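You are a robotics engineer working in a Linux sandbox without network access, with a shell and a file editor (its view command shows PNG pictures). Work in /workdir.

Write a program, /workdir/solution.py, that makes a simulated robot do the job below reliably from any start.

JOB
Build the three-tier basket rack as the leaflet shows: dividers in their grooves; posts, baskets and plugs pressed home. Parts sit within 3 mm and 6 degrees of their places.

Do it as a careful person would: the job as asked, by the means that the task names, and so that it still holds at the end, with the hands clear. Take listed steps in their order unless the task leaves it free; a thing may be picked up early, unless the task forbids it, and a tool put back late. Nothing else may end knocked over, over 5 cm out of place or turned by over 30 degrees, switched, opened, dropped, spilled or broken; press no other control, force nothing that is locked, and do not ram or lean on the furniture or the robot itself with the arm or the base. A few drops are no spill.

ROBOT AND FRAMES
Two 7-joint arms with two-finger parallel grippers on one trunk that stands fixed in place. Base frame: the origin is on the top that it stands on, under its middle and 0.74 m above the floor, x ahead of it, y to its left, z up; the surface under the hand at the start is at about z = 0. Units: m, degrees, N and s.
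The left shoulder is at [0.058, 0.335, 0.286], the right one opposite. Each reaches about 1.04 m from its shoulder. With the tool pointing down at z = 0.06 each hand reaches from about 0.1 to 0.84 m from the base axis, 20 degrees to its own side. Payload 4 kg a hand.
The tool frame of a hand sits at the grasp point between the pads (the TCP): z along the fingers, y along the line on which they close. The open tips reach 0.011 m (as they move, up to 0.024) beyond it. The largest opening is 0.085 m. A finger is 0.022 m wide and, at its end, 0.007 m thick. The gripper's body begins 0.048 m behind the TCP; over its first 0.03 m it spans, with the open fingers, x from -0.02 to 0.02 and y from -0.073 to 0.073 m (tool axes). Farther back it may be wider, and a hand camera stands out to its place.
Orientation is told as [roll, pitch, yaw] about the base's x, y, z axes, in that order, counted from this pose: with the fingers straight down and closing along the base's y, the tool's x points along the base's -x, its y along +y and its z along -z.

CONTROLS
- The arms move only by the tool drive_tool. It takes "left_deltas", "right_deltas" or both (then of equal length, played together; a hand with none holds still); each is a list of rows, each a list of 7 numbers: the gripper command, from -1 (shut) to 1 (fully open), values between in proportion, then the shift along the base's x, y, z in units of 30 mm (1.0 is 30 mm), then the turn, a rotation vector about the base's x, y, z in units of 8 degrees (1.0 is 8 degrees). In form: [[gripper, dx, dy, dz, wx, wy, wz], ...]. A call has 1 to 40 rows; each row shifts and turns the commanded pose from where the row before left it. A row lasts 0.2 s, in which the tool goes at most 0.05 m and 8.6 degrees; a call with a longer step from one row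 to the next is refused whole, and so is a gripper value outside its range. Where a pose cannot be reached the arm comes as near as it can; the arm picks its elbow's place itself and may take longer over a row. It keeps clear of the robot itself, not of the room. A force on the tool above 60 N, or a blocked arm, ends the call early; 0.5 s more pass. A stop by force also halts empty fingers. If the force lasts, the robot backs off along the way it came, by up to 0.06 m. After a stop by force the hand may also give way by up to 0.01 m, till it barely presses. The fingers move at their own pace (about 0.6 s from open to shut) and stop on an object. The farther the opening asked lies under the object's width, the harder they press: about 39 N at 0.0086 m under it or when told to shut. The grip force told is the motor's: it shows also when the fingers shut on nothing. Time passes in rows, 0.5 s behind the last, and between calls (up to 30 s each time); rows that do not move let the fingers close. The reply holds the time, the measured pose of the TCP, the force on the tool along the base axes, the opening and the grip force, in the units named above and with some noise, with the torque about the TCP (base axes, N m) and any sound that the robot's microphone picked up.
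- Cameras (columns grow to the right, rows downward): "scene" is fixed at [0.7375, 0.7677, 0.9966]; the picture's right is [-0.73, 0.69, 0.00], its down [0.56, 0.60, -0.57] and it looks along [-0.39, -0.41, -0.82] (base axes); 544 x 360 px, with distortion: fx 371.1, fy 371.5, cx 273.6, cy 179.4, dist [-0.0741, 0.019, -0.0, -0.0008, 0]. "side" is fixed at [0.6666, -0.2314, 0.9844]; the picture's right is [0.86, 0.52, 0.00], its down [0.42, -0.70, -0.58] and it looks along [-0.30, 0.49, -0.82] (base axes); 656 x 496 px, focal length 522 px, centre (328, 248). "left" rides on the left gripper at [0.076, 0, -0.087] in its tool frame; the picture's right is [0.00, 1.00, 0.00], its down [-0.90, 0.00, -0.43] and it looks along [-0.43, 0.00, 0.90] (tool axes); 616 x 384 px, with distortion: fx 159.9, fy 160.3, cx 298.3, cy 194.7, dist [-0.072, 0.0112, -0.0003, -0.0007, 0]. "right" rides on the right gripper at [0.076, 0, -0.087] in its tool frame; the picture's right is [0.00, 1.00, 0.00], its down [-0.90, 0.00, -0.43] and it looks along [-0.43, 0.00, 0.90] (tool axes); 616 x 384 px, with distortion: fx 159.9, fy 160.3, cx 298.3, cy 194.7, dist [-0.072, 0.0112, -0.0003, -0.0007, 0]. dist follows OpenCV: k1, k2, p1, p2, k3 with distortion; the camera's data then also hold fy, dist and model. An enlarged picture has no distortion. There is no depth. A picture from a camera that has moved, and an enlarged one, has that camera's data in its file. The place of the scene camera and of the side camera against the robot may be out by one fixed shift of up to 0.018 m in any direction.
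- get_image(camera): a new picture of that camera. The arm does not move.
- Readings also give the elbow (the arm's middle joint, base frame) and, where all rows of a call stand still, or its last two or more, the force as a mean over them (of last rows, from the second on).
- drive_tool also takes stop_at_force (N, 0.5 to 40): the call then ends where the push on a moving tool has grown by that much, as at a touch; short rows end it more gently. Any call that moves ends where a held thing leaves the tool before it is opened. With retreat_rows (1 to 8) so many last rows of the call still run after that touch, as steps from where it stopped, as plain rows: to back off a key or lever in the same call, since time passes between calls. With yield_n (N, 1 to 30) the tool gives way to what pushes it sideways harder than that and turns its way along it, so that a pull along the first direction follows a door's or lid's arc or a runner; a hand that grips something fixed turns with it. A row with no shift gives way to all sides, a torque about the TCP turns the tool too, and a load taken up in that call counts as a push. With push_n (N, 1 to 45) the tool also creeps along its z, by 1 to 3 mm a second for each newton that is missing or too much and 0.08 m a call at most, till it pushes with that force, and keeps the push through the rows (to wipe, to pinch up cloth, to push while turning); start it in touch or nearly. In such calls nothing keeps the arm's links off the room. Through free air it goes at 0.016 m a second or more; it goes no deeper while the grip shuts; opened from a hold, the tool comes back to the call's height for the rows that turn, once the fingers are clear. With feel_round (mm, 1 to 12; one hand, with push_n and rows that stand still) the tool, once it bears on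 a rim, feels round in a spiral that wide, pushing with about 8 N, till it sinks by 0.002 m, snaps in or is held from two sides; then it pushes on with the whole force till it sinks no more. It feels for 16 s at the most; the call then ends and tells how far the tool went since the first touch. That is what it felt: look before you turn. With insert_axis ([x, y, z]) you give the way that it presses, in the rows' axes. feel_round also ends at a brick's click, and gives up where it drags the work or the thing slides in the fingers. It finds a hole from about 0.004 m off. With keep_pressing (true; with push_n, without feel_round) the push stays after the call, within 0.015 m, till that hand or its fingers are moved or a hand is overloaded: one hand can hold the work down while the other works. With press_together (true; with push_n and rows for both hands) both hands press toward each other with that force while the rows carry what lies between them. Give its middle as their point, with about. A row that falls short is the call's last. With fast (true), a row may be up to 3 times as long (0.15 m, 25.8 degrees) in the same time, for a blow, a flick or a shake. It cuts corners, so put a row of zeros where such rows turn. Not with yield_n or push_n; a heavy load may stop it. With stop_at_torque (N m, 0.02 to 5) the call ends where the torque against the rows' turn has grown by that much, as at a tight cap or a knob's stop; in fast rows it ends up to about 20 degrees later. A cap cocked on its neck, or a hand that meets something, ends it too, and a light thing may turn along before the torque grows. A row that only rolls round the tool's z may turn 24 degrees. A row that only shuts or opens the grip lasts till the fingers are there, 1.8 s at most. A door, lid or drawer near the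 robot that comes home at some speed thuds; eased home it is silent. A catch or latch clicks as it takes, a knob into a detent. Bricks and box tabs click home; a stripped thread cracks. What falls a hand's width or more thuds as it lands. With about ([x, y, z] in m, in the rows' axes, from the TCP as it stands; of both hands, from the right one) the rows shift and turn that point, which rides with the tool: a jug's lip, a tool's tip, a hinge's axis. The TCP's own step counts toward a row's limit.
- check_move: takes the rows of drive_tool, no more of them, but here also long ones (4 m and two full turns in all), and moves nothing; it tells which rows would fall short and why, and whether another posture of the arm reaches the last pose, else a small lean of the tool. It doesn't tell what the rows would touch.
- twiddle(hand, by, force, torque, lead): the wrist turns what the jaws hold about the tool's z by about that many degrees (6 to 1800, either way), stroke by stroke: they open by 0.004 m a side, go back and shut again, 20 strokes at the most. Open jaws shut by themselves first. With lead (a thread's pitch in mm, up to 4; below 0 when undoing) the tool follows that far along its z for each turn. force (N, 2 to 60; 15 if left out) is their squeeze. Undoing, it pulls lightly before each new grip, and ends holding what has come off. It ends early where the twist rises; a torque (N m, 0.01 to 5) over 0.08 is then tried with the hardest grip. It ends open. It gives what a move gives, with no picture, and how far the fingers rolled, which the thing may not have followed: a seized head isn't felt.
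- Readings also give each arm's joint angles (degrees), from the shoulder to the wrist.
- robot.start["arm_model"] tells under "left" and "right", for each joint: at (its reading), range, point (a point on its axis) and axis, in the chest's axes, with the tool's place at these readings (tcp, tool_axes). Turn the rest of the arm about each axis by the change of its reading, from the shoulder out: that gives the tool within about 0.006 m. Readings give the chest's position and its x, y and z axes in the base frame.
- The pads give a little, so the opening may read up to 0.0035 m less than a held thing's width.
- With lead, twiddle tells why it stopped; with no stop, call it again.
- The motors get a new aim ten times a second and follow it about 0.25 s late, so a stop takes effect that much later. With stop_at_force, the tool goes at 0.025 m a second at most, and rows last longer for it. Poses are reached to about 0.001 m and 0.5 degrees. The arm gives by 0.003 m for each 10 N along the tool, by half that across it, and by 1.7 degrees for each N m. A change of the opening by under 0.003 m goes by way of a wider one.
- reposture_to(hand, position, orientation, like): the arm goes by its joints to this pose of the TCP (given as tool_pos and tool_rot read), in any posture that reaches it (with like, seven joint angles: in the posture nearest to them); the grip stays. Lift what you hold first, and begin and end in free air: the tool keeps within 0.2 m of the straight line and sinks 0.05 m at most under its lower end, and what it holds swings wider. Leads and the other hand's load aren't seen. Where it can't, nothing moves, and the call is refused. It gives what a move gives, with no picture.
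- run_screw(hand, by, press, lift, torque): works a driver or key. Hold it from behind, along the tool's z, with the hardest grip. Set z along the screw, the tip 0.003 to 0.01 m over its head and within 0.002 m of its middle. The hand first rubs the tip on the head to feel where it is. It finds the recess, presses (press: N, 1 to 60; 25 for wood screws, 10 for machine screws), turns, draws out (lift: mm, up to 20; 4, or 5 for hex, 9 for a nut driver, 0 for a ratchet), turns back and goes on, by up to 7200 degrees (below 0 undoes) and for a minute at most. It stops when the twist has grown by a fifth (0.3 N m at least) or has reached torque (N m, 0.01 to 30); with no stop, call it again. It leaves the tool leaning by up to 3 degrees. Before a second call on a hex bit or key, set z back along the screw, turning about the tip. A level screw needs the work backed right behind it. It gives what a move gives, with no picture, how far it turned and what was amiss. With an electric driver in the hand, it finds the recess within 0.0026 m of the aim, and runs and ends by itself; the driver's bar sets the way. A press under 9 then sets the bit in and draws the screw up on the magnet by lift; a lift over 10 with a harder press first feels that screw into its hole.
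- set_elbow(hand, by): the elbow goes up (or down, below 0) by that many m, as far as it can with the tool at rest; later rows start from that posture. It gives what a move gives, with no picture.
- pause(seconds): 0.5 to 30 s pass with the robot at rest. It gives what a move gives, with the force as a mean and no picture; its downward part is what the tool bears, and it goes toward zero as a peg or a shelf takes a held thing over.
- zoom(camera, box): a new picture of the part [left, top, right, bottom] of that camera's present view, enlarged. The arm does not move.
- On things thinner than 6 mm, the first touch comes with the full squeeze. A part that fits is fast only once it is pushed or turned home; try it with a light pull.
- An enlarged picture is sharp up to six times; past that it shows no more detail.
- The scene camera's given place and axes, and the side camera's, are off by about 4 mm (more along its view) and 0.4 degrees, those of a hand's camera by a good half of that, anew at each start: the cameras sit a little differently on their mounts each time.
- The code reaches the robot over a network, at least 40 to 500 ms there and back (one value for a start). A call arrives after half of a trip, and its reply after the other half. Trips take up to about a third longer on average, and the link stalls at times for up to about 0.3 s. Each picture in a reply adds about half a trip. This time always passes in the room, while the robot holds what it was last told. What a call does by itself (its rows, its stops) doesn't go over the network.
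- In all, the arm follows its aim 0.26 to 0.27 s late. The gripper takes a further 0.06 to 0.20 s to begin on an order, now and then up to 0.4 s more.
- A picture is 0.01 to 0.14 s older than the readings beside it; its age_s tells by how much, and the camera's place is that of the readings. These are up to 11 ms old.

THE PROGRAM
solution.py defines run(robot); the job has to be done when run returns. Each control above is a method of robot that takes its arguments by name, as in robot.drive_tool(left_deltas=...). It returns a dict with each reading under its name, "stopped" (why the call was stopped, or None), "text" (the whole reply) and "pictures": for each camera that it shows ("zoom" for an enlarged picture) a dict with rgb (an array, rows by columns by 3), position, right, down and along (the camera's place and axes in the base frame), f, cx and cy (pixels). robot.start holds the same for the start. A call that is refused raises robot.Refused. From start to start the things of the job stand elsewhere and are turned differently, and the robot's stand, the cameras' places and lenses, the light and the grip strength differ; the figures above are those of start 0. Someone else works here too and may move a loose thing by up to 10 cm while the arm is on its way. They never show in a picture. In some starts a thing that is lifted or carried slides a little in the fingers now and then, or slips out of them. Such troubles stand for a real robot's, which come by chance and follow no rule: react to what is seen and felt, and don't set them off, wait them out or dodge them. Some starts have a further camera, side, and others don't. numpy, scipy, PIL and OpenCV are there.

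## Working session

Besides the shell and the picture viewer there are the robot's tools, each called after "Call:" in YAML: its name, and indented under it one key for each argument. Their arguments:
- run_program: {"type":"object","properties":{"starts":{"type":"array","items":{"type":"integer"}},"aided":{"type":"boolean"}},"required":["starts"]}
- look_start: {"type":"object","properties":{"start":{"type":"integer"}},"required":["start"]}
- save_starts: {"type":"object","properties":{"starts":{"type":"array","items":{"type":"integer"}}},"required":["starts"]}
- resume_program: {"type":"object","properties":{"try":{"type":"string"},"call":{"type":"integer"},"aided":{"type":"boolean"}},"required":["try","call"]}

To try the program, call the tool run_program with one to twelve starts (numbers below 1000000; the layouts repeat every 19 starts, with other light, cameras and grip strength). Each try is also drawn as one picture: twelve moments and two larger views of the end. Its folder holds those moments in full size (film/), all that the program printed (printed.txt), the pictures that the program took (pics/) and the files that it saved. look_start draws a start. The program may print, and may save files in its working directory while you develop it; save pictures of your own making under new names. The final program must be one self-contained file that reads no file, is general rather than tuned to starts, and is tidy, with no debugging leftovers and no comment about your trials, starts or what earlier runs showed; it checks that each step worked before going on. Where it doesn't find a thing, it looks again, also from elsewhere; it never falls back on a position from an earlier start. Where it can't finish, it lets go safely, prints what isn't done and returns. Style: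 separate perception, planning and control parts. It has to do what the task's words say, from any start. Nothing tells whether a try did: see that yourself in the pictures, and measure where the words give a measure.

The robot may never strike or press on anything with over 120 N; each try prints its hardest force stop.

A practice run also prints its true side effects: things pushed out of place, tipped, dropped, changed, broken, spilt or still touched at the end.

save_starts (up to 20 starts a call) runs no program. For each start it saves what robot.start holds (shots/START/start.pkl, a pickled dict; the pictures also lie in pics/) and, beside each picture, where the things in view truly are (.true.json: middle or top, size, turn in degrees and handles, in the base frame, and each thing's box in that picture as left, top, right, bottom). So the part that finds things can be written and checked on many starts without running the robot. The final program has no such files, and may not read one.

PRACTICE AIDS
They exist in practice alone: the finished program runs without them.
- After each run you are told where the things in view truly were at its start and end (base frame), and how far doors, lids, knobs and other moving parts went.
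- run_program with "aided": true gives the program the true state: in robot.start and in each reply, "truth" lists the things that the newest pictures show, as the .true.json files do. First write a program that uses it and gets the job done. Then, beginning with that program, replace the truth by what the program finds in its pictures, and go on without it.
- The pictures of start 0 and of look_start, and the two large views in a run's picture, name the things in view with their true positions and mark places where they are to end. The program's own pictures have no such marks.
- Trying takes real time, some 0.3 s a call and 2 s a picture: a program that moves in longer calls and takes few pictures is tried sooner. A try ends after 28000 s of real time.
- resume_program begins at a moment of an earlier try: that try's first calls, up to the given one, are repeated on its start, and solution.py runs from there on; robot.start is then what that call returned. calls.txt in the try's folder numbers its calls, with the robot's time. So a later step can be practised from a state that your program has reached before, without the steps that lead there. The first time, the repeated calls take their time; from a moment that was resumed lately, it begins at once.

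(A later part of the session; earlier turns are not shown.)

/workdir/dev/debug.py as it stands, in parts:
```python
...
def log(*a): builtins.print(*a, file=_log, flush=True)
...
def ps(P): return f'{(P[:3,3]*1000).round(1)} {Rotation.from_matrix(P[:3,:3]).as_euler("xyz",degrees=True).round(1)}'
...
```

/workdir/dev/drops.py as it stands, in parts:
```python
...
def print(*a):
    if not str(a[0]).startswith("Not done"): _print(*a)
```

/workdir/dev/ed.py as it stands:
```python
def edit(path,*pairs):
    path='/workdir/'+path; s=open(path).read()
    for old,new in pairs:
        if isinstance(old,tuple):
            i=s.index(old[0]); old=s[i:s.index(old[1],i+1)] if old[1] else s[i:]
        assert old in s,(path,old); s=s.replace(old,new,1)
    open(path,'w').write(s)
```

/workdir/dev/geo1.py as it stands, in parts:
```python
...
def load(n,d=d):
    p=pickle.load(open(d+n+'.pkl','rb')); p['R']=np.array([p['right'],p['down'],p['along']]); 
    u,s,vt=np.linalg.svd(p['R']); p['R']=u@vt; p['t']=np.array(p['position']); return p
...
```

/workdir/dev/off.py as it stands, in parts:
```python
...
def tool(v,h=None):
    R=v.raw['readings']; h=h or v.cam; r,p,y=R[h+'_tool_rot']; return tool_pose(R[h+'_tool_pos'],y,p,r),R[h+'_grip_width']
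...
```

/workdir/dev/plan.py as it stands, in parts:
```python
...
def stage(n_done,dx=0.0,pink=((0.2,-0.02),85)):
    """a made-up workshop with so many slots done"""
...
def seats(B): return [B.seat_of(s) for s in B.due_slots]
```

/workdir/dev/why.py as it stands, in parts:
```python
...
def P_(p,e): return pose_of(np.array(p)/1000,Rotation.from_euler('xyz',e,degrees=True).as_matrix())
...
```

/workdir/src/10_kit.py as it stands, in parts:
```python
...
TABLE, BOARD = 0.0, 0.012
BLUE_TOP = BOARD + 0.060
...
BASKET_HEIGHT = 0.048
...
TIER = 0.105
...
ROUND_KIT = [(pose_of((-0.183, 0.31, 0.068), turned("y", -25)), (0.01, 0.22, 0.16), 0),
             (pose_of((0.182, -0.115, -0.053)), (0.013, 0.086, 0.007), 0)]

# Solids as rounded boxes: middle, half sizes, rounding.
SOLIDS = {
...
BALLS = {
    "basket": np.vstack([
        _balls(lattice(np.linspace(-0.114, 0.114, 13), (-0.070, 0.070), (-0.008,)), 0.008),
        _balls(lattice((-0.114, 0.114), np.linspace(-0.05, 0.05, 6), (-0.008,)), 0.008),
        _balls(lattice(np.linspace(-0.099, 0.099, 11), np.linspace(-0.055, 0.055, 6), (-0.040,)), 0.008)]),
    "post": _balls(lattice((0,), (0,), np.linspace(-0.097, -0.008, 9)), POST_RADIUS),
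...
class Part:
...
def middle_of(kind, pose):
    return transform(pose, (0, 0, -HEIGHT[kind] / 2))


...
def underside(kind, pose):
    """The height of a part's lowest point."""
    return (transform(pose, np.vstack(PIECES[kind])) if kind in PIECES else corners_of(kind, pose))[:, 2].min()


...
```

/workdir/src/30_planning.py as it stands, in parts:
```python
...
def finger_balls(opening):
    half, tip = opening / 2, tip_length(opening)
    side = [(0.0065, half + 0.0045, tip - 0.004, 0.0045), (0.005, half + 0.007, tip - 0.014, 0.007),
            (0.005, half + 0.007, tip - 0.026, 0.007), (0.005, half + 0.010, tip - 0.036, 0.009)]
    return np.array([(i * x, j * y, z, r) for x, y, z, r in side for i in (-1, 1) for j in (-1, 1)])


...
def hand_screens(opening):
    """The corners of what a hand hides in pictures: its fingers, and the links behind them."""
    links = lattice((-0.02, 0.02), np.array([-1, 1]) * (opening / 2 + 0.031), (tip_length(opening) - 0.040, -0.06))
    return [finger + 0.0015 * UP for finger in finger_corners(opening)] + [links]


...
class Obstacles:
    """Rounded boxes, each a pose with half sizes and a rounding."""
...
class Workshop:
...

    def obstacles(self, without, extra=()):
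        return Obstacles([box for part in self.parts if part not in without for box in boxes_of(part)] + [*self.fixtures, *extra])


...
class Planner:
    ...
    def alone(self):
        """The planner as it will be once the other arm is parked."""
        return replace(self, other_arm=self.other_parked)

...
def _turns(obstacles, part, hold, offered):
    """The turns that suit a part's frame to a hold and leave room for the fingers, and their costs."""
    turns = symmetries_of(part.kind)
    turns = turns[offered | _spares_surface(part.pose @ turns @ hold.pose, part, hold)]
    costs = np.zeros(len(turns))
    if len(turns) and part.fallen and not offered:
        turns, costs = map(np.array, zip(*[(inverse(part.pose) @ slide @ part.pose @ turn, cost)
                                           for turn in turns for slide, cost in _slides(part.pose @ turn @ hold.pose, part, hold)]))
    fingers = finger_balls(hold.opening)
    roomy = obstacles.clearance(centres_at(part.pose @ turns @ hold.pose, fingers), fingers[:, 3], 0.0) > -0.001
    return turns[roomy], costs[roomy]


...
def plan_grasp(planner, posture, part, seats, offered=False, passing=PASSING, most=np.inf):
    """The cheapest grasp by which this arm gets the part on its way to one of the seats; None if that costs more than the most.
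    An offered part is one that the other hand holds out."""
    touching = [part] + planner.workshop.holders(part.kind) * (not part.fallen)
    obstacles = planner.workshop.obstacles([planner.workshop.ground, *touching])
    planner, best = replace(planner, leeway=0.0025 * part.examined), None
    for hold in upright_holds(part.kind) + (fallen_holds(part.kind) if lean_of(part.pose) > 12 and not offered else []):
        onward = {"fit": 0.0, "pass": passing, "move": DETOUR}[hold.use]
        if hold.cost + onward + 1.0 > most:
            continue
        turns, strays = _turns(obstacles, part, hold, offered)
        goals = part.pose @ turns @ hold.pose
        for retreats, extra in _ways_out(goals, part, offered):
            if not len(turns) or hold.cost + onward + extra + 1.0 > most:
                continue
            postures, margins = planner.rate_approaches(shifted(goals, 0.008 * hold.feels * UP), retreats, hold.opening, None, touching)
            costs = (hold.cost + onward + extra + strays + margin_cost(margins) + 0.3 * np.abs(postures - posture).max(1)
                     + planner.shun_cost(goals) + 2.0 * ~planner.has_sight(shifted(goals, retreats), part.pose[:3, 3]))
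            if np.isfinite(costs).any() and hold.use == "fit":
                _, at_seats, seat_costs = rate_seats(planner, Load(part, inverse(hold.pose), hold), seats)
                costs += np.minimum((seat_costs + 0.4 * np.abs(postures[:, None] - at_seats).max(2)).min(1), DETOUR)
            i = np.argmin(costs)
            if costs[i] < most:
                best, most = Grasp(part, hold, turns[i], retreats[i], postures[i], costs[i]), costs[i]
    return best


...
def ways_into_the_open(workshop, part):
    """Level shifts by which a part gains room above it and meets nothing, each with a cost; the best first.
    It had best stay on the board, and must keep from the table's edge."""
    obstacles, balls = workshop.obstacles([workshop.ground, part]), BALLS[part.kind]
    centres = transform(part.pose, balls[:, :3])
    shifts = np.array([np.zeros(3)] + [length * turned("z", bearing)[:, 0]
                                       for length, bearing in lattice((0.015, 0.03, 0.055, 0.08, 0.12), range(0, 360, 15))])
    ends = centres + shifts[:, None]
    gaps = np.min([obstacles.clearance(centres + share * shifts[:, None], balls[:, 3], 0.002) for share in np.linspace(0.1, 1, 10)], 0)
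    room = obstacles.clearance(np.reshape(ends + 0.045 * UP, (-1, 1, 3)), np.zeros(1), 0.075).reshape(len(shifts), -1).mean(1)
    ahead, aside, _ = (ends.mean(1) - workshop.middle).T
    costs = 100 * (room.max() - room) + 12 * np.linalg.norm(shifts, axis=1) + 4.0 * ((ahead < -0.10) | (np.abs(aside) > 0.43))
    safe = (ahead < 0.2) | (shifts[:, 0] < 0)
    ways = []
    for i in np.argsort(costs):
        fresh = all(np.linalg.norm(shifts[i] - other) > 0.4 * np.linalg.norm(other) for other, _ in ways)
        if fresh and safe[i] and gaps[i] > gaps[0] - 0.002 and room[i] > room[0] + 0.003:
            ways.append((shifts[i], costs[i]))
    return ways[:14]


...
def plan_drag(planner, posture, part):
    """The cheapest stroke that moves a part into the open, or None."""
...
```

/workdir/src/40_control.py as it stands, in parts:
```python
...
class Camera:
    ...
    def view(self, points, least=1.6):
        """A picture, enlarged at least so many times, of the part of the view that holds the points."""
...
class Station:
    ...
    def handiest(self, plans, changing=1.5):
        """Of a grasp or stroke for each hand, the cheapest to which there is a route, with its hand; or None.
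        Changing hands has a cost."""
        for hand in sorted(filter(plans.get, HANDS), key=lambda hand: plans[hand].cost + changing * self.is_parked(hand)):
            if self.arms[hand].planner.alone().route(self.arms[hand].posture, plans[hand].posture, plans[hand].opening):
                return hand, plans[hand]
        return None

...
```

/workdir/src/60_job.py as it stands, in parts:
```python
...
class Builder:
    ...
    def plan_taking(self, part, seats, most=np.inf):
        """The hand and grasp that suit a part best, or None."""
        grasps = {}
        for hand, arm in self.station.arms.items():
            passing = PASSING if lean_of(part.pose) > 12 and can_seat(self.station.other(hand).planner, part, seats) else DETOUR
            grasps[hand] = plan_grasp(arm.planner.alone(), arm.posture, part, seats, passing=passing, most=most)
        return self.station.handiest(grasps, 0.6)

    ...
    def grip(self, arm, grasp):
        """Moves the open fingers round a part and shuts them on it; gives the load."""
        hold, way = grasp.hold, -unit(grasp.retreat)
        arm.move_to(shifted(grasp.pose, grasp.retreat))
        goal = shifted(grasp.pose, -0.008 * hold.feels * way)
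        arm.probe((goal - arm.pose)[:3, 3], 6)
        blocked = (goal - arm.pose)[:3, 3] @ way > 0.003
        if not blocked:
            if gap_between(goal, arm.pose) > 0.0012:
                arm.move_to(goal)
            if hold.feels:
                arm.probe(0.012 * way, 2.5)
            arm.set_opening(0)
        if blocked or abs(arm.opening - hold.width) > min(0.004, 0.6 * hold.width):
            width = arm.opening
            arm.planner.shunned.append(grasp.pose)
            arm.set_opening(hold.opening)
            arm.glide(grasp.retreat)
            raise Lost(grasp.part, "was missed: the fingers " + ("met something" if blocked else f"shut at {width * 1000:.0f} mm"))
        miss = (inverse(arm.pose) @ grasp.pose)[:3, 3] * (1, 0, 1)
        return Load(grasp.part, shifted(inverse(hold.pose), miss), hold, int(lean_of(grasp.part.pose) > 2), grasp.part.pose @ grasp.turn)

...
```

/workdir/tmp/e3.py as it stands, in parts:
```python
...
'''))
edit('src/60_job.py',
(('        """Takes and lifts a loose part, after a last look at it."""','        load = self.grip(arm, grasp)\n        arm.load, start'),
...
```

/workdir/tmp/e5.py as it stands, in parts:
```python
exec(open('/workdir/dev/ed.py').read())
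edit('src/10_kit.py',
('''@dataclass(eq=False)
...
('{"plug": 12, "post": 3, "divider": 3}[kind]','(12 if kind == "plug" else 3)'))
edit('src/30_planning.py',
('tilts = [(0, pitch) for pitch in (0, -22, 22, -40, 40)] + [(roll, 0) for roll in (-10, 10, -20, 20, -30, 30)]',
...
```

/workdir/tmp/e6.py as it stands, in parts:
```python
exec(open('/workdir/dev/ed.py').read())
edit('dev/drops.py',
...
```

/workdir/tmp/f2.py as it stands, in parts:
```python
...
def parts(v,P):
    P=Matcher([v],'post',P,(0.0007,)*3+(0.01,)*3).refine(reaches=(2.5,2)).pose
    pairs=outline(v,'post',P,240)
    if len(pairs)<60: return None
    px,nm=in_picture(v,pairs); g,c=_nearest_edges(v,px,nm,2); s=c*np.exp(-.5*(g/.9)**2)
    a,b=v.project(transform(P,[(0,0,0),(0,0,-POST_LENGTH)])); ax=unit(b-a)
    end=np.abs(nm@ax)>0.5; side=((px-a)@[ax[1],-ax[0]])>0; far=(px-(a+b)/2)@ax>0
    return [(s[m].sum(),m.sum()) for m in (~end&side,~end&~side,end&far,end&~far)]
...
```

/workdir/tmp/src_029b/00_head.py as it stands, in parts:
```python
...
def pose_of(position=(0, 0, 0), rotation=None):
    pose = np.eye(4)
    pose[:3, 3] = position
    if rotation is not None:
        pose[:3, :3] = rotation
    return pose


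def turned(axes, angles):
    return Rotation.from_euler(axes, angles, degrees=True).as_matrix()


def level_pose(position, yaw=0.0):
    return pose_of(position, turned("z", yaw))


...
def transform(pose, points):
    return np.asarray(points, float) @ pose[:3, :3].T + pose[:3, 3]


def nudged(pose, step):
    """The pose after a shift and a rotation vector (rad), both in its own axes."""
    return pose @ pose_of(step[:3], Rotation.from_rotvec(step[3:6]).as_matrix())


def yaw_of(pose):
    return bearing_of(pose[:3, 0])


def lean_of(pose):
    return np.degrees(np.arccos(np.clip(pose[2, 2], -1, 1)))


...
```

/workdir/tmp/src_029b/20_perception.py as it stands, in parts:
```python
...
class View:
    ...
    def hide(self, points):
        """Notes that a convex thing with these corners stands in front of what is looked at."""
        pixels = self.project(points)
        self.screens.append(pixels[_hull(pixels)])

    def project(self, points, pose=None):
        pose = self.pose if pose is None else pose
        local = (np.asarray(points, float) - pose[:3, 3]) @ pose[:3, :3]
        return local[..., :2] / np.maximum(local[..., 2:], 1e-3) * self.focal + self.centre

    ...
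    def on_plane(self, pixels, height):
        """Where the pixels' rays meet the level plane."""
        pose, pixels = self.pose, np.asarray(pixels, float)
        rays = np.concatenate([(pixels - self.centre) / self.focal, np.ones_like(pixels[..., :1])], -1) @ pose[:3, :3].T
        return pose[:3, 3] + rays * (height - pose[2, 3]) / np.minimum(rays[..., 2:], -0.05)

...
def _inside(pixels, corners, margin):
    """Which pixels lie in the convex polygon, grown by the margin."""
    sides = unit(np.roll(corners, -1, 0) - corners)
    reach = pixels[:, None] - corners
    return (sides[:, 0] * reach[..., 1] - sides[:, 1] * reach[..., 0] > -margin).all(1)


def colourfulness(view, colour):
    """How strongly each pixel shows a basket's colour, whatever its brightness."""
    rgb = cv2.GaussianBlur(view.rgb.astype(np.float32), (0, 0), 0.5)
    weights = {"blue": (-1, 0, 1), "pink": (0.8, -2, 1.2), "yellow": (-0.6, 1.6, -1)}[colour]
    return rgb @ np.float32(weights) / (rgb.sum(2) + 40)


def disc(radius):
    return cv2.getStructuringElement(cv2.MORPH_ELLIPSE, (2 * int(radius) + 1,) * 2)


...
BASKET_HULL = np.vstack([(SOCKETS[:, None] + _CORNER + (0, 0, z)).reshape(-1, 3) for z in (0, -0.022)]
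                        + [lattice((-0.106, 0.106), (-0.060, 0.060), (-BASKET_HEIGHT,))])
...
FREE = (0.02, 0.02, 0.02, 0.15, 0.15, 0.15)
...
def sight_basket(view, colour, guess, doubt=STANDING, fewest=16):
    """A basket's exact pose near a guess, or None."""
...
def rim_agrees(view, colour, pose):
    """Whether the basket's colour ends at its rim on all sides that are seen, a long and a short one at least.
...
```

View /workdir/tmp/m.png

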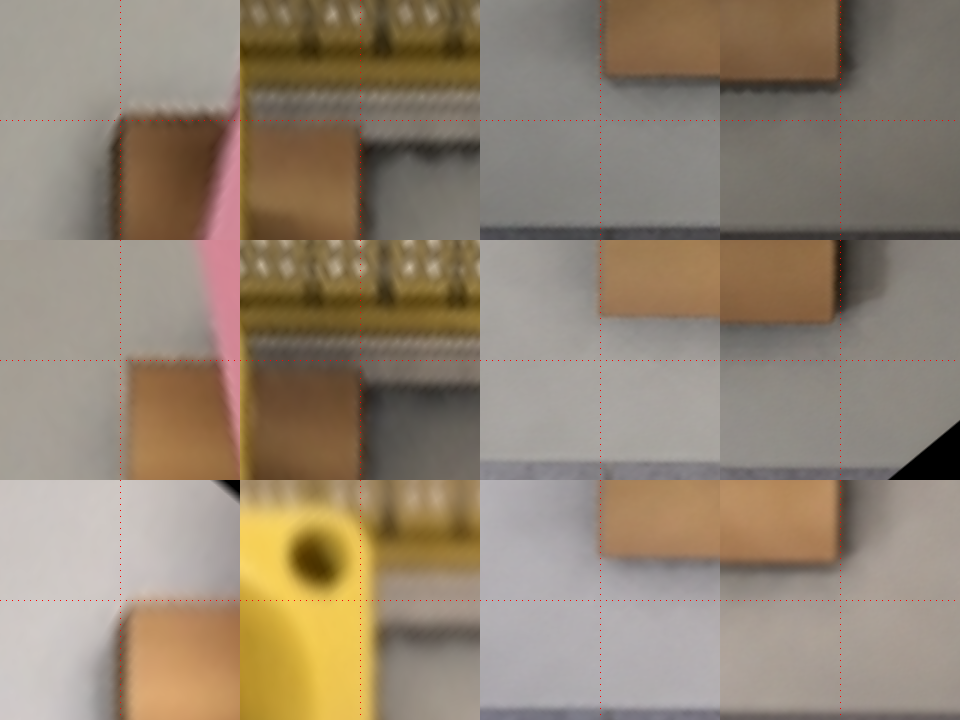

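```bash
cd /workdir; python - <<'E'
exec(open('/workdir/dev/ed.py').read())
edit('src/10_kit.py',
('''             (pose_of((0.182, -0.115, -0.053)), (0.013, 0.086, 0.007), 0)]
''','''             (pose_of((0.182, -0.115, -0.053)), (0.013, 0.086, 0.007), 0)]
BOARD_MIDDLE, BOARD_HALVES = (0.072, 0, BOARD / 2 - BLUE_TOP), (0.17, 0.45, BOARD / 2)
'''))
edit('src/30_planning.py',
('''    def obstacles(self, without, extra=()):
        return Obstacles(''','''    def kerb(self, part):
        """The board as an obstacle, if the part has fallen to the table beside it."""
        beside = part.fallen and underside(part.kind, part.pose) < BOARD / 2
        return [(pose_of(self.middle + BOARD_MIDDLE), BOARD_HALVES, 0)] if beside else []

    def obstacles(self, without, extra=()):
        return Obstacles('''),
('''    fingers = finger_balls(hold.opening)
    roomy''','''    fingers = np.vstack([finger_balls(hold.opening), finger_balls(hold.width)])
    roomy'''),
('''"""The turns that suit a part's frame to a hold and leave room for the fingers, and their costs."""''','''"""The turns that suit a part's frame to a hold and leave room for the fingers, open and shut, and their costs."""'''),
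("obstacles = planner.workshop.obstacles([planner.workshop.ground, *touching])","obstacles = planner.workshop.obstacles([planner.workshop.ground, *touching], planner.workshop.kerb(part))"),
("obstacles, balls = workshop.obstacles([workshop.ground, part]), BALLS[part.kind]","obstacles, balls = workshop.obstacles([workshop.ground, part], workshop.kerb(part)), BALLS[part.kind]"))
edit('src/60_job.py',("if blocked or abs(arm.opening - hold.width) > min(0.004, 0.6 * hold.width):","if blocked or not -min(0.004, 0.6 * hold.width) < arm.opening - hold.width < 0.0027:"))
E
OMP_NUM_THREADS=1 python tmp/t3.py b c g | cut -c1-200 &
cat > tmp/t4.py <<'E'
exec(open('/workdir/tmp/t3.py').read())
B=stage(1); part=Part('divider',P_((298.3,-206.7,2.9),(90,0,3.9)),examined=True); B.workshop.parts.append(part)
p=B.plan_taking(part,seats(B)); print(p and (p[0],p[1].cost,p[1].hold.use,p[1].hold.opening,ps(p[1].pose)))
p=B.station.handiest({h:plan_drag(a.planner.alone(),a.posture,part) for h,a in B.station.arms.items()}); print(p and (p[0],p[1].cost,p[1].shift,ps(p[1].pose)))
E
OMP_NUM_THREADS=1 python tmp/t4.py; wait; sed -n '/^def basket_outlines/,/^def calibrate/p' src/20_perception.py; for s in 75 81; do grep -n "DROP pink" -A14 runs/030_start$s/log.txt | cut -c1-150 | grep -v repos; done
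```

```text
None
('left', np.float64(7.148860773387042), array([-0.04  , -0.0693,  0.    ]), '[ 300.6 -174.3   30.3] [180.  18. 150.]')
b grasp None 0.7s
[([8.0, 13.0], np.float64(1.6)), ([0.0, 15.0], np.float64(1.8))]
b right cost 13.8 z=[-0.15  0.27 -0.95] y=[0.87 0.5  0.  ] tip [0.1862 0.3653 0.0457] shift [0.0075 0.013  0.    ] mid [0.213  0.362  0.0355] 7.2s
c grasp ('left', 'pass', np.float64(7.8), 0.031, array([-0.42,  0.  , -0.91])) 2.4s
g grasp ('right', 'pass', np.float64(5.8), 0.031, array([ 0.,  0., -1.])) 1.8s
def basket_outlines(view, colour, top):
    """Level poses of baskets whose outlines fit patches of the colour, the best first."""
    score = colourfulness(view, colour)
    contours = []
    for share, neck in ((0.42, 1), (0.65, 2)):
        mask = (score > max(0.07, share * np.percentile(score, 99))).astype(np.uint8)
        mask = cv2.morphologyEx(cv2.morphologyEx(mask, cv2.MORPH_CLOSE, disc(1)), cv2.MORPH_OPEN, disc(neck))
        contours += cv2.findContours(mask, cv2.RETR_EXTERNAL, cv2.CHAIN_APPROX_SIMPLE)[0]
    ways = np.array([(np.cos(a), np.sin(a)) for a in np.arange(48) * np.pi / 24]).T
    found = []
    for contour in contours:
        if cv2.contourArea(contour) < 1500:
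            continue
        pixels = contour[:, 0].astype(float)
        middle, sides, angle = cv2.minAreaRect(np.float32(view.on_plane(pixels, top)[:, :2] * 1000))
        if not (170 < max(sides) < 340 and 110 < min(sides) < 240):
            continue
        extents = pixels @ ways
        inside = ((pixels > 1) & (pixels < view.size - 2)).all(1)[extents.argmax(0)]

        def misfit(x):
            hull = view.project(transform(level_pose((x[0], x[1], top), x[2]), BASKET_HULL))
            return ((hull @ ways).max(0) - extents.max(0)) * inside

        guess = [middle[0] / 1000, middle[1] / 1000, angle + (0 if sides[0] > sides[1] else 90)]
        fit = least_squares(misfit, guess, loss="cauchy", f_scale=2.0, x_scale=(0.001, 0.001, 0.5))
        found.append((np.abs(fit.fun).mean(), level_pose((fit.x[0], fit.x[1], top), fit.x[2])))
    return [pose for _, pose in sorted(found, key=lambda entry: entry[0])]


def hole_spots(view, colour, pose):
    """The middles of what look like floor holes, in the frame of a basket at about this pose."""
    grain = 0.0006
    flat, points = view.flatten(colourfulness(view, colour), pose @ pose_of((0, 0, FLOOR_LEVEL)), (0.135, 0.085), grain)
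    flat = np.nan_to_num(flat, nan=-1.0)
    window = np.ones((25, 25), np.uint8)
    solid = cv2.morphologyEx(cv2.GaussianBlur(flat, (0, 0), 1.0), cv2.MORPH_CLOSE, window)
    open_ = np.maximum(cv2.morphologyEx(cv2.GaussianBlur(flat, (0, 0), 2.0), cv2.MORPH_OPEN, window), 0)
    mask = (solid > 0.04) & (solid - flat > np.maximum(0.5 * (solid - open_), 0.025))
    mask = cv2.morphologyEx(mask.astype(np.uint8), cv2.MORPH_OPEN, disc(2))
    _, _, stats, middles = cv2.connectedComponentsWithStats(mask, connectivity=4)
    sides, areas = stats[:, 2:4] * grain, stats[:, 4] * grain ** 2
    good = (sides.min(1) > 0.0048) & (sides.max(1) < 0.0122) & (areas > 0.62 * sides.prod(1))
    if good.any():
        good &= areas > 0.68 * np.median(areas[good])
    return np.column_stack([points[0, 0, :2] + middles[good] * grain, np.full(good.sum(), FLOOR_LEVEL)])


def _largest_lattice(spots):
    """The largest group of spots that are each other's neighbours in the floor's grid, with their cells."""
    steps = (spots[None, :, :2] - spots[:, None, :2]) / HOLE_PITCH
    cells = np.round(steps)
    linked = (np.abs(cells).sum(2) == 1) & (np.linalg.norm(steps - cells, axis=2) < 0.25)
    best, left = {}, set(range(len(spots)))
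    while left:
        queue = [left.pop()]
        group = {queue[0]: np.zeros(2)}
        for i in queue:
            for j in left.intersection(np.flatnonzero(linked[i]).tolist()):
                group[j] = group[i] + cells[i, j]
                left.remove(j)
                queue.append(j)
        best = max(best, group, key=len)
    return np.array(list(best)), np.array(list(best.values()))


@dataclass
class Sighting:
    """Floor holes of a basket, matched to pixels of a view."""
    view: View
    holes: np.ndarray
    pixels: np.ndarray
    pose: np.ndarray


FREE = (0.02, 0.02, 0.02, 0.15, 0.15, 0.15)
STANDING = (0.02, 0.02, 0.00002, 0.0002, 0.0002, 0.15)


def _softened(misses, scale):
    return misses / (1 + (misses / scale) ** 2) ** 0.25


def _fit_holes(view, pose, holes, pixels, doubt):
    def misfit(step):
        return np.r_[_softened((view.project(transform(nudged(pose, step), holes)) - pixels).ravel(), 0.5), 0.3 * step / doubt]

    return nudged(pose, least_squares(misfit, np.zeros(6), x_scale=0.001, max_nfev=25).x)


def _matched(view, pose, pixels, within):
    """The floor holes that have a spot within so many m, and those spots' pixels."""
    local = inverse(pose)
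    eye, camera = transform(local, view.pose[:3, 3]), local @ view.pose
    rays = np.column_stack([(pixels - view.centre) / view.focal, np.ones(len(pixels))]) @ camera[:3, :3].T
    spots = eye + rays * (FLOOR_LEVEL - eye[2]) / rays[:, 2:]
    gaps = np.linalg.norm(HOLES[:, None] - spots[None], axis=2)
    near = gaps.min(1) < within
    return HOLES[near], pixels[gaps.argmin(1)[near]]


def sight_basket(view, colour, guess, doubt=STANDING, fewest=16):
    """A basket's exact pose near a guess, or None."""
    spots = hole_spots(view, colour, guess)
    if len(spots) < fewest:
        return None
    pixels = view.project(transform(guess, spots))
    members, cells = _largest_lattice(spots)
    if len(members) < 8:
        return None
    cells += np.round(np.median(spots[members, :2] / HOLE_PITCH + (7, 3.5) - cells, axis=0))
    holes = np.column_stack([(cells - (7, 3.5)) * HOLE_PITCH, spots[members, 2]])
    pose = _fit_holes(view, guess, holes, pixels[members], doubt)
    options = [pose @ pose_of((*(shift * HOLE_PITCH), 0)) for shift in lattice(range(-2, 3), range(-1, 2))]
    pose = max(options, key=lambda option: len(_matched(view, option, pixels, 0.003)[0]) - gap_between(option, guess) / 0.009)
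    for within in (0.003, 0.0012):
        holes, matches = _matched(view, pose, pixels, within)
        if len(holes) < fewest:
            return None
        pose = _fit_holes(view, pose, holes, matches, doubt)
        if within == 0.003:
            pixels = view.project(transform(pose, hole_spots(view, colour, pose)))
            if len(pixels) < fewest:
                return None
    return Sighting(view, holes, matches, pose) if np.ptp(holes[:, :2], axis=0).min() > 0.025 else None


def rim_agrees(view, colour, pose):
    """Whether the basket's colour ends at its rim on all sides that are seen, a long and a short one at least.
    The holes alone could be matched one row off."""
    score = colourfulness(view, colour)
    hull = view.project(transform(pose, BASKET_HULL))
    hull, verdicts = hull[_hull(hull)], ([], [])
    for axis, side in itertools.product((0, 1), (-1, 1)):
        rim = np.zeros((13, 3))
        rim[:, axis], rim[:, 1 - axis] = side * RIM[axis], np.linspace(-0.95, 0.95, 13) * RIM[1 - axis]
        inner, outer = transform(pose, rim), transform(pose, rim + 0.012 * side * np.eye(3)[axis])
        shown = view.shows(inner) & view.shows(outer) & ~_inside(view.project(outer), hull, 1.0)
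        if shown.sum() >= 4:
            on, off = (sample(score, view.project(points[shown])[None])[0] for points in (inner, outer))
            verdicts[axis].append(np.mean((on > 0.06) & (off < 0.6 * on)) > 0.45)
    return all(of_axis and all(of_axis) for of_axis in verdicts)


def calibrate(sightings, mounts, top):
471:  @DROP pink basket at [0.2362 0.1939 0.2568]
472-#284 t=757.2 r drive g=0.06 d=[-1.5 46.8 -1. ]  -> [0.2988, 0.2295, 0.2471] [-0.1, 0.4, -98.5] F[-0.6, -0.5, -0.2] T[-0.01, 0.0, -0.02] w=0.0456 
473-#285 t=758.7 r drive g=-1.00 d=[0. 0. 0.]  -> [0.2992, 0.2297, 0.2473] [-0.5, 0.1, -98.5] F[0.1, -0.2, 0.7] T[0.03, -0.04, 0.01] w=0.0 
474-#286 t=760.2 r drive g=0.05 d=[0. 0. 0.]  -> [0.2992, 0.2297, 0.2474] [-0.5, 0.1, -98.5] F[0.1, -0.4, -0.7] T[0.02, -0.02, 0.0] w=0.0445 
475-PRINT pink basket on the blue basket: the pink basket slipped from the fingers
477-#288 zoom right _shots
478-      TRUE grey divider [0.218, 0.259, 0.052] yaw 90.0 tilt 2
479-      TRUE grey divider [0.217, 0.34, 0.052] yaw 90.0 tilt 2
480-      TRUE pink basket [0.227, 0.234, 0.143] yaw -99.0 tilt 45
481-  @sight_basket pink None (0.0s)
482-  @sight_basket pink None (0.0s)
483-  @sight_basket pink None (0.0s)
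484-  @sight_basket pink None (0.0s)
670:  @DROP pink basket at [0.2603 0.2035 0.2474]
671-#430 t=1172.9 r drive g=0.06 d=[-14.6  46.    0.7]  -> [0.3118, 0.249, 0.2403] [-0.2, 0.1, 90.0] F[-0.4, -0.2, -0.1] T[-0.01, -0.01, 0.01] w=0.045
672-#431 t=1174.1 r drive g=-1.00 d=[0. 0. 0.]  -> [0.3118, 0.2489, 0.2405] [-0.2, 0.1, 90.0] F[1.2, 0.8, 0.4] T[0.0, 0.02, 0.0] w=0.0 
673-#432 t=1175.4 r drive g=0.05 d=[0. 0. 0.]  -> [0.3118, 0.2489, 0.2404] [-0.2, 0.1, 90.0] F[-0.6, 0.0, 0.0] T[-0.01, 0.01, 0.0] w=0.0444 
674-PRINT pink basket on the blue basket: the pink basket slipped from the fingers
676-#434 zoom right _shots
677-      TRUE grey divider [0.219, 0.26, 0.052] yaw 90.0 tilt 2
678-      TRUE pink basket [0.225, 0.234, 0.137] yaw 89.0 tilt 52
680-#436 zoom right _shots
681-  @sight_basket pink None (0.0s)
682-  @sight_basket pink None (0.0s)
683-  @sight_basket pink None (0.0s)
684-  @sight_basket pink None (0.0s)
```

```bash
cd /workdir; sed -i 's/fingers = np.vstack(\[finger_balls(hold.opening), finger_balls(hold.width)\])/fingers = np.vstack([finger_balls(opening) for opening in (hold.opening, hold.width, 0)])/' src/30_planning.py; OMP_NUM_THREADS=1 python tmp/t3.py c g | cut -c1-200; sed -n '1,/^def basket_outlines/p' src/20_perception.py; A=$(awk 'NR>475' runs/030_start75/log.txt | grep zoom | head -6 | sed 's/#\([0-9]*\) .*/runs\/030_start75\/c0\1.png/'); B=$(awk 'NR>674' runs/030_start81/log.txt | grep zoom | head -6 | sed 's/#\([0-9]*\) .*/runs\/030_start81\/c0\1.png/'); echo $A $B; dev/mm 3 0.65 $A $B
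```

```text
c grasp None 0.8s
[([0.0, 15.0], np.float64(2.3)), ([-7.0, 13.0], np.float64(2.4)), ([-8.0, 29.0], np.float64(2.5))]
c right cost 17.3 z=[ 0.    0.31 -0.95] y=[ 1. -0.  0.] tip [0.18   0.3574 0.0457] shift [0.    0.015 0.   ] mid [0.221  0.352  0.0355] 14.3s
g grasp None 0.7s
[([0.0, 30.0], np.float64(1.6)), ([0.0, 15.0], np.float64(2.1))]
g right cost 17.9 z=[-0.15  0.27 -0.95] y=[0.87 0.5  0.  ] tip [0.1936 0.2818 0.0474] shift [0.   0.03 0.  ] mid [0.218  0.271  0.0355] 10.7s
# ======================================================================================
# Perception: parts' poses from pictures
# ======================================================================================

class View:
    """An undistorted picture. mount is the correction of its camera's pose, shared by all its pictures."""

    def __init__(self, picture, mount):
        self.rgb = np.asarray(picture["rgb"], np.uint8)
        axes = Rotation.from_matrix(np.column_stack([picture["right"], picture["down"], picture["along"]]))
        self.told = pose_of(picture["position"], axes.as_matrix())
        self.mount = mount
        self.focal = np.array([picture["f"], picture.get("fy", picture["f"])], float)
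        self.centre = np.array([picture["cx"], picture["cy"]], float)
        self.size = np.array(self.rgb.shape[1::-1])
        self.edges, self.screens, self._poses = {}, [], {}

    @property
    def pose(self):
        key = self.mount.tobytes()
        if key not in self._poses:
            self._poses[key] = nudged(self.told, self.mount)
        return self._poses[key]

    def hide(self, points):
        """Notes that a convex thing with these corners stands in front of what is looked at."""
        pixels = self.project(points)
        self.screens.append(pixels[_hull(pixels)])

    def project(self, points, pose=None):
        pose = self.pose if pose is None else pose
        local = (np.asarray(points, float) - pose[:3, 3]) @ pose[:3, :3]
        return local[..., :2] / np.maximum(local[..., 2:], 1e-3) * self.focal + self.centre

    def sees(self, points, border=2):
        pixels, ahead = self.project(points), (points - self.pose[:3, 3]) @ self.pose[:3, 2] > 0.01
        return ((pixels > border) & (pixels < self.size - 1 - border)).all(-1) & ahead

    def shows(self, points):
        """Which points lie in the picture and behind none of its screens."""
        shown, pixels = self.sees(points, 3), self.project(points)
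        for screen in self.screens:
            shown &= ~_inside(pixels, screen, 3.0)
        return shown

    def on_plane(self, pixels, height):
        """Where the pixels' rays meet the level plane."""
        pose, pixels = self.pose, np.asarray(pixels, float)
        rays = np.concatenate([(pixels - self.centre) / self.focal, np.ones_like(pixels[..., :1])], -1) @ pose[:3, :3].T
        return pose[:3, 3] + rays * (height - pose[2, 3]) / np.minimum(rays[..., 2:], -0.05)

    def flatten(self, image, plane, half, grain):
        """The image as it lies on the x-y plane of a pose; outside the picture it is nan."""
        xs, ys = (np.arange(-round(h / grain), round(h / grain) + 1) * grain for h in half)
        points = np.stack(np.broadcast_arrays(xs[None], ys[:, None], 0.0), -1)
        return sample(image, self.project(transform(plane, points)), np.nan), points


def sample(image, pixels, outside=0.0):
    grid = np.ascontiguousarray(pixels, np.float32).reshape(-1, pixels.shape[-2], 2)
    pieces = [cv2.remap(image, grid[i:i + 30000], None, cv2.INTER_LINEAR, borderMode=cv2.BORDER_CONSTANT,
                        borderValue=(outside,) * 4) for i in range(0, len(grid), 30000)]
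    return np.concatenate(pieces).reshape(pixels.shape[:-1] + image.shape[2:])


def _hull(pixels):
    return cv2.convexHull(np.float32(pixels), returnPoints=False)[:, 0]


def _inside(pixels, corners, margin):
    """Which pixels lie in the convex polygon, grown by the margin."""
    sides = unit(np.roll(corners, -1, 0) - corners)
    reach = pixels[:, None] - corners
    return (sides[:, 0] * reach[..., 1] - sides[:, 1] * reach[..., 0] > -margin).all(1)


def colourfulness(view, colour):
    """How strongly each pixel shows a basket's colour, whatever its brightness."""
    rgb = cv2.GaussianBlur(view.rgb.astype(np.float32), (0, 0), 0.5)
    weights = {"blue": (-1, 0, 1), "pink": (0.8, -2, 1.2), "yellow": (-0.6, 1.6, -1)}[colour]
    return rgb @ np.float32(weights) / (rgb.sum(2) + 40)


def disc(radius):
    return cv2.getStructuringElement(cv2.MORPH_ELLIPSE, (2 * int(radius) + 1,) * 2)


# --- Baskets: found by colour and outline, measured by the holes in their floors ---

FLOOR_LEVEL = -0.045
HOLE_PITCH = np.array([0.01332, 0.01309])
HOLE_CELLS = np.array([cell for cell in lattice(range(15), range(8)) if tuple(cell) not in ((7, 3), (7, 4))])
HOLES = np.column_stack([(HOLE_CELLS - (7, 3.5)) * HOLE_PITCH, np.full(len(HOLE_CELLS), FLOOR_LEVEL)])
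_CORNER = 0.012 * np.array([(np.cos(a), np.sin(a), 0) for a in np.arange(12) * np.pi / 6])
BASKET_HULL = np.vstack([(SOCKETS[:, None] + _CORNER + (0, 0, z)).reshape(-1, 3) for z in (0, -0.022)]
                        + [lattice((-0.106, 0.106), (-0.060, 0.060), (-BASKET_HEIGHT,))])


def basket_outlines(view, colour, top):
runs/030_start75/c0288.png runs/030_start75/c0290.png runs/030_start75/c0292.png runs/030_start75/c0294.png runs/030_start75/c0296.png runs/030_start75/c0298.png runs/030_start81/c0434.png runs/030_start81/c0436.png runs/030_start81/c0438.png runs/030_start81/c0440.png runs/030_start81/c0442.png runs/030_start81/c0444.png
```

View /workdir/tmp/m.png

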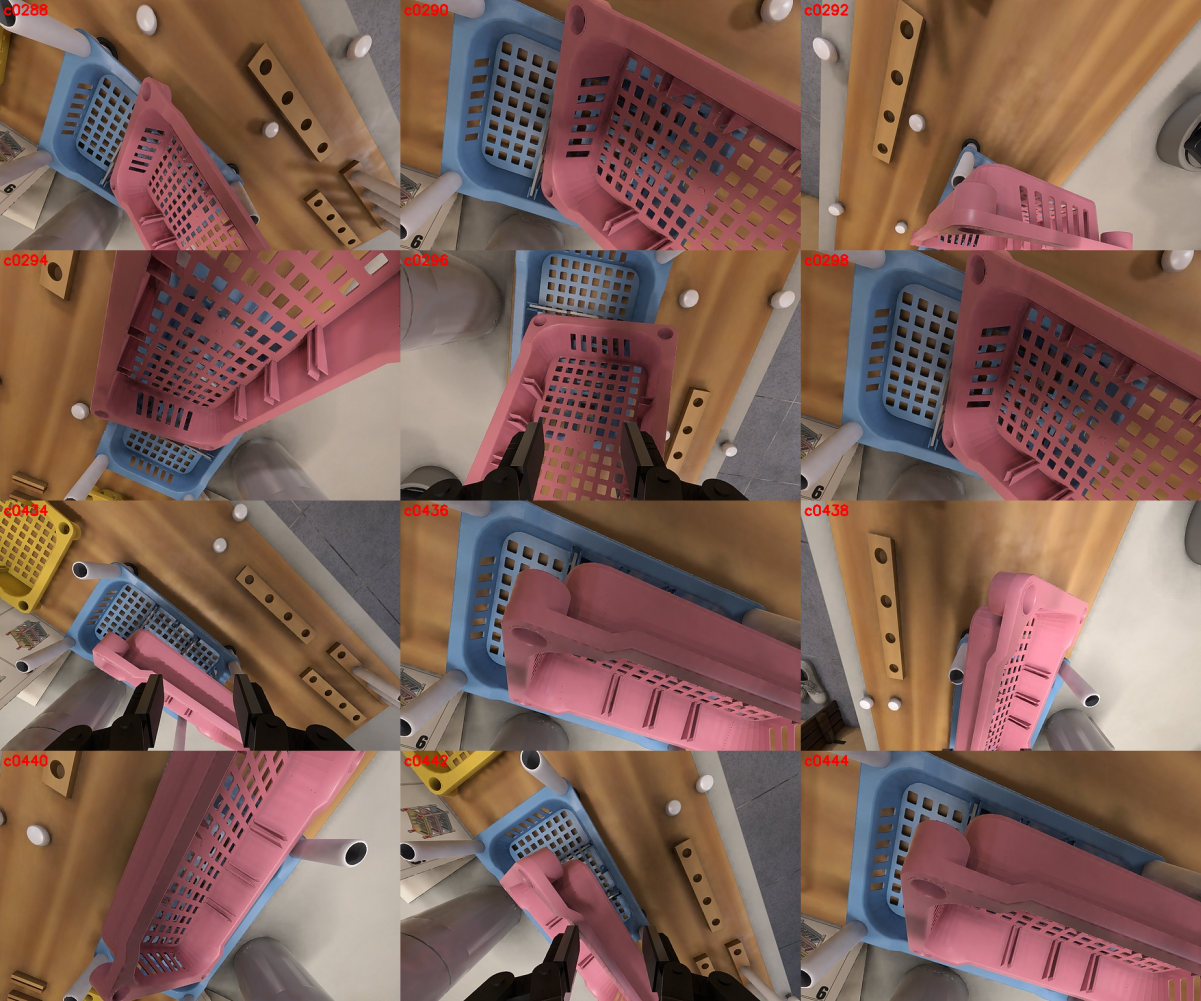

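```bash
cd /workdir; python - <<'E'
exec(open('/workdir/dev/ed.py').read())
s=open('src/20_perception.py').read()
a=s.index('def basket_outlines'); b=s.index('def hole_spots')
s=s[:a]+'''WAYS = np.array([(np.cos(a), np.sin(a)) for a in np.arange(48) * np.pi / 24]).T


class Patch:
    """A patch of colour in a view: how far it extends each way, and which of these extents nothing cuts off."""

    def __init__(self, view, contour):
        self.view, self.pixels, self.area = view, contour[:, 0].astype(float), cv2.contourArea(contour)
        whole = ((self.pixels > 1) & (self.pixels < view.size - 2)).all(1)
        for screen in view.screens:
            whole &= ~_inside(self.pixels, screen, 5.0)
        self.extents, self.whole = (self.pixels @ WAYS).max(0), whole[(self.pixels @ WAYS).argmax(0)]

    def misfit(self, pose):
        """By how many pixels a basket at the pose would extend farther."""
        misses = (self.view.project(transform(pose, BASKET_HULL)) @ WAYS).max(0) - self.extents
        return np.where(self.whole, misses, np.minimum(misses, 0))


def patches_of(view, colour, share, neck, full=None):
    """The large patches that have a share of the colour's full strength, parted at necks so thin."""
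    score = colourfulness(view, colour)
    mask = (score > max(0.07, share * (full or np.percentile(score, 99)))).astype(np.uint8)
    mask = cv2.morphologyEx(cv2.morphologyEx(mask, cv2.MORPH_CLOSE, disc(1)), cv2.MORPH_OPEN, disc(neck))
    contours = cv2.findContours(mask, cv2.RETR_EXTERNAL, cv2.CHAIN_APPROX_SIMPLE)[0]
    return [Patch(view, contour) for contour in contours if cv2.contourArea(contour) > 1500]


def basket_outlines(view, colour, top):
    """Level poses of baskets whose outlines fit patches of the colour, the best first."""
    found = []
    for patch in patches_of(view, colour, 0.42, 1) + patches_of(view, colour, 0.65, 2):
        middle, sides, angle = cv2.minAreaRect(np.float32(view.on_plane(patch.pixels, top)[:, :2] * 1000))
        if 170 < max(sides) < 340 and 110 < min(sides) < 240:
            guess = [middle[0] / 1000, middle[1] / 1000, angle + (0 if sides[0] > sides[1] else 90)]
            fit = least_squares(lambda x: patch.misfit(level_pose((x[0], x[1], top), x[2])), guess,
                                loss="cauchy", f_scale=2.0, x_scale=(0.001, 0.001, 0.5))
            found.append((np.abs(fit.fun).mean(), level_pose((fit.x[0], fit.x[1], top), fit.x[2])))
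    return [pose for _, pose in sorted(found, key=lambda entry: entry[0])]


def tilted_outline(views, colour):
    """The pose in which a basket's outline fits the largest patch of its colour in several views, or None."""
    full = max(np.percentile(colourfulness(view, colour), 99) for view in views)
    patches = [max(some, key=lambda patch: patch.area) for view in views if (some := patches_of(view, colour, 0.5, 1, full))]
    if len(patches) < 4:
        return None

    def misfit(step, pose):
        return np.concatenate([patch.misfit(nudged(pose, step)) for patch in patches])

    middle = np.median([patch.view.on_plane(patch.pixels.mean(0), BLUE_TOP + TIER / 2) for patch in patches], 0)
    guesses = [pose_of(middle, turned("xyz", (*tilt, yaw))) for tilt in ((45, 0), (-45, 0), (0, 45), (0, -45)) for yaw in (0, 60, 120)]
    fits = [least_squares(misfit, np.zeros(6), args=(guess,), loss="soft_l1", f_scale=2.0, x_scale=FREE, max_nfev=40) for guess in guesses]
    fit, guess = min(zip(fits, guesses), key=lambda pair: pair[0].cost)
    seen = np.concatenate([patch.whole for patch in patches])
    return nudged(guess, fit.x) if np.median(np.abs(fit.fun[seen])) < 3.0 else None


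'''+s[b:]
s=s.replace('''(-BASKET_HEIGHT,))])


WAYS''','''(-BASKET_HEIGHT,))])
WAYS''')
open('src/20_perception.py','w').write(s)
E
cat > tmp/tb.py <<'E'
exec(open('/workdir/dev/plan.py').read())
import re
def shots(run,pat):
    d='/workdir/runs/'+run; L=open(d+'/log.txt').read().split('\n')
    for i,l in enumerate(L):
        if pat in l:
            V=[];tr=None
            for x in L[i+1:]:
                if ' zoom ' in x and ('_shots' in x or '_sweep' in x):
                    p=f"{d}/c{int(re.match(r'#(\d+)',x)[1]):04d}"; raw=pickle.load(open(p+'.pkl','rb')); v=load(p,{raw['camera']:raw['mount']}); v.path=p
                    T,w=tool(v)
                    for c in hand_screens(w): v.hide(transform(T,c))
                    V.append(v)
                if 'TRUE' in x and l.split('the ')[-2].split()[0] in x and not tr: tr=x
                if '@find' in x or 'PRINT' in x: break
            yield l.split('the ')[-2].split()[0],V,tr
if sys.argv[0].endswith('tb.py'):
  for run in ('030_start75','030_start81','021_start38','021_start44'):
    for c,V,tr in shots(run,'basket slipped'):
        print(run,c,len(V),tr)
        for n in (4,6,8,14):
            if n>len(V): break
            t=time.time(); P=tilted_outline(V[:n],c)
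            print('  ',n,P is not None and (middle_of('basket',P),round(lean_of(P)),round(yaw_of(P)),ps(P)),round(time.time()-t,1))
        if len(V)>=4 and P is not None:
            for v in V[:14]:
                s=sight_basket(v,c,P,FREE,30)
                if s: print('     ',v.name,len(s.holes),ps(s.pose),rim_agrees(v,c,s.pose))
E
OMP_NUM_THREADS=1 python tmp/tb.py
```

```text
030_start75 pink 32       TRUE pink basket [0.227, 0.234, 0.143] yaw -99.0 tilt 45
   4 (array([0.223 , 0.2354, 0.1405]), 47, 80, '[217.  251.8 157. ] [-21.16  42.44  80.29]') 0.4
   6 (array([0.2239, 0.2353, 0.1418]), 47, 81, '[217.9 251.7 158.2] [-20.84  42.86  80.77]') 0.5
   8 (array([0.2243, 0.2356, 0.138 ]), 46, 81, '[218.3 251.8 154.6] [-20.71  42.15  80.96]') 0.5
   14 (array([0.2242, 0.2353, 0.1391]), 46, 81, '[218.3 251.5 155.7] [-20.64  42.26  80.87]') 0.7
      c0288 37 [220.7 249.6 160. ] [-20.48  41.36  81.27] True
      c0290 74 [220.2 249.5 159.7] [-20.64  41.28  81.42] True
      c0294 76 [220.4 249.5 160. ] [-20.27  41.4   81.64] True
      c0296 70 [219.9 249.4 159.5] [-20.85  40.86  81.37] True
      c0298 74 [220.2 249.5 159.9] [-20.77  41.26  81.41] True
      c0305 74 [220.6 249.3 159.8] [-20.22  41.35  81.64] True
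      c0318 65 [220.9 249.7 160.7] [-20.59  41.26  81.47] True
030_start81 pink 32       TRUE pink basket [0.225, 0.234, 0.137] yaw 89.0 tilt 52
   4 (array([0.2211, 0.2351, 0.1342]), 53, 88, '[201.8 234.7 148.5] [-53.27  -3.77  88.5 ]') 0.3
   6 (array([0.221 , 0.2346, 0.1339]), 53, 89, '[201.8 234.2 148.2] [-53.22  -3.26  88.85]') 0.4
   8 (array([0.2222, 0.2345, 0.1352]), 53, 89, '[202.9 233.9 149.5] [-53.4   -3.35  89.38]') 0.5
   14 (array([0.222 , 0.2344, 0.1352]), 54, 89, '[202.7 233.8 149.4] [-53.58  -3.33  89.34]') 0.6
      c0440 48 [205.  234.6 153.3] [-50.98  -3.04  89.21] False
      c0447 86 [205.2 234.7 152.6] [-51.63  -2.89  89.2 ] True
      c0450 50 [205.3 234.3 153.1] [-50.85  -3.04  89.24] True
021_start38 pink 32       TRUE pink basket [0.258, 0.119, 0.111] yaw 90.0 tilt 55
   4 (array([0.2556, 0.1139, 0.1059]), 56, 90, '[256.   94.2 119.5] [  0.67 -55.54  90.13]') 0.4
   6 (array([0.2559, 0.114 , 0.1064]), 55, 90, '[256.3  94.2 120. ] [  1.16 -55.45  89.82]') 0.5
   8 (array([0.2577, 0.1175, 0.1108]), 56, -90, '[258.2  97.5 124.1] [ -1.42  56.26 -90.34]') 0.6
   14 (array([0.2577, 0.1172, 0.1111]), 56, -91, '[258.   97.3 124.4] [ -1.29  56.13 -90.61]') 1.0
      c0223 61 [257.3  98.8 124.9] [ -0.37  55.23 -90.43] True
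      c0227 38 [258.3  97.4 126.3] [  0.35  54.77 -89.76] True
021_start44 pink 32       TRUE pink basket [0.223, 0.227, 0.137] yaw 90.0 tilt 52
   4 (array([0.2215, 0.2263, 0.1351]), 53, 90, '[202.2 225.5 149.4] [-53.23  -3.02  90.3 ]') 0.4
   6 (array([0.2216, 0.226 , 0.1353]), 54, 91, '[202.2 225.1 149.5] [-53.64  -3.01  90.58]') 0.5
   8 (array([0.2215, 0.2266, 0.1351]), 54, 90, '[202.2 225.6 149.2] [-53.81  -3.32  90.33]') 0.6
   14 (array([0.2215, 0.2264, 0.135 ]), 54, 90, '[202.1 225.5 149.2] [-53.93  -3.24  90.4 ]') 0.8
      c0197 52 [204.9 226.  152.3] [-51.19  -3.16  89.78] False
      c0203 71 [204.9 225.6 153.1] [-51.04  -2.92  89.75] True
      c0205 56 [204.8 226.2 152.6] [-51.17  -3.06  89.8 ] True
```

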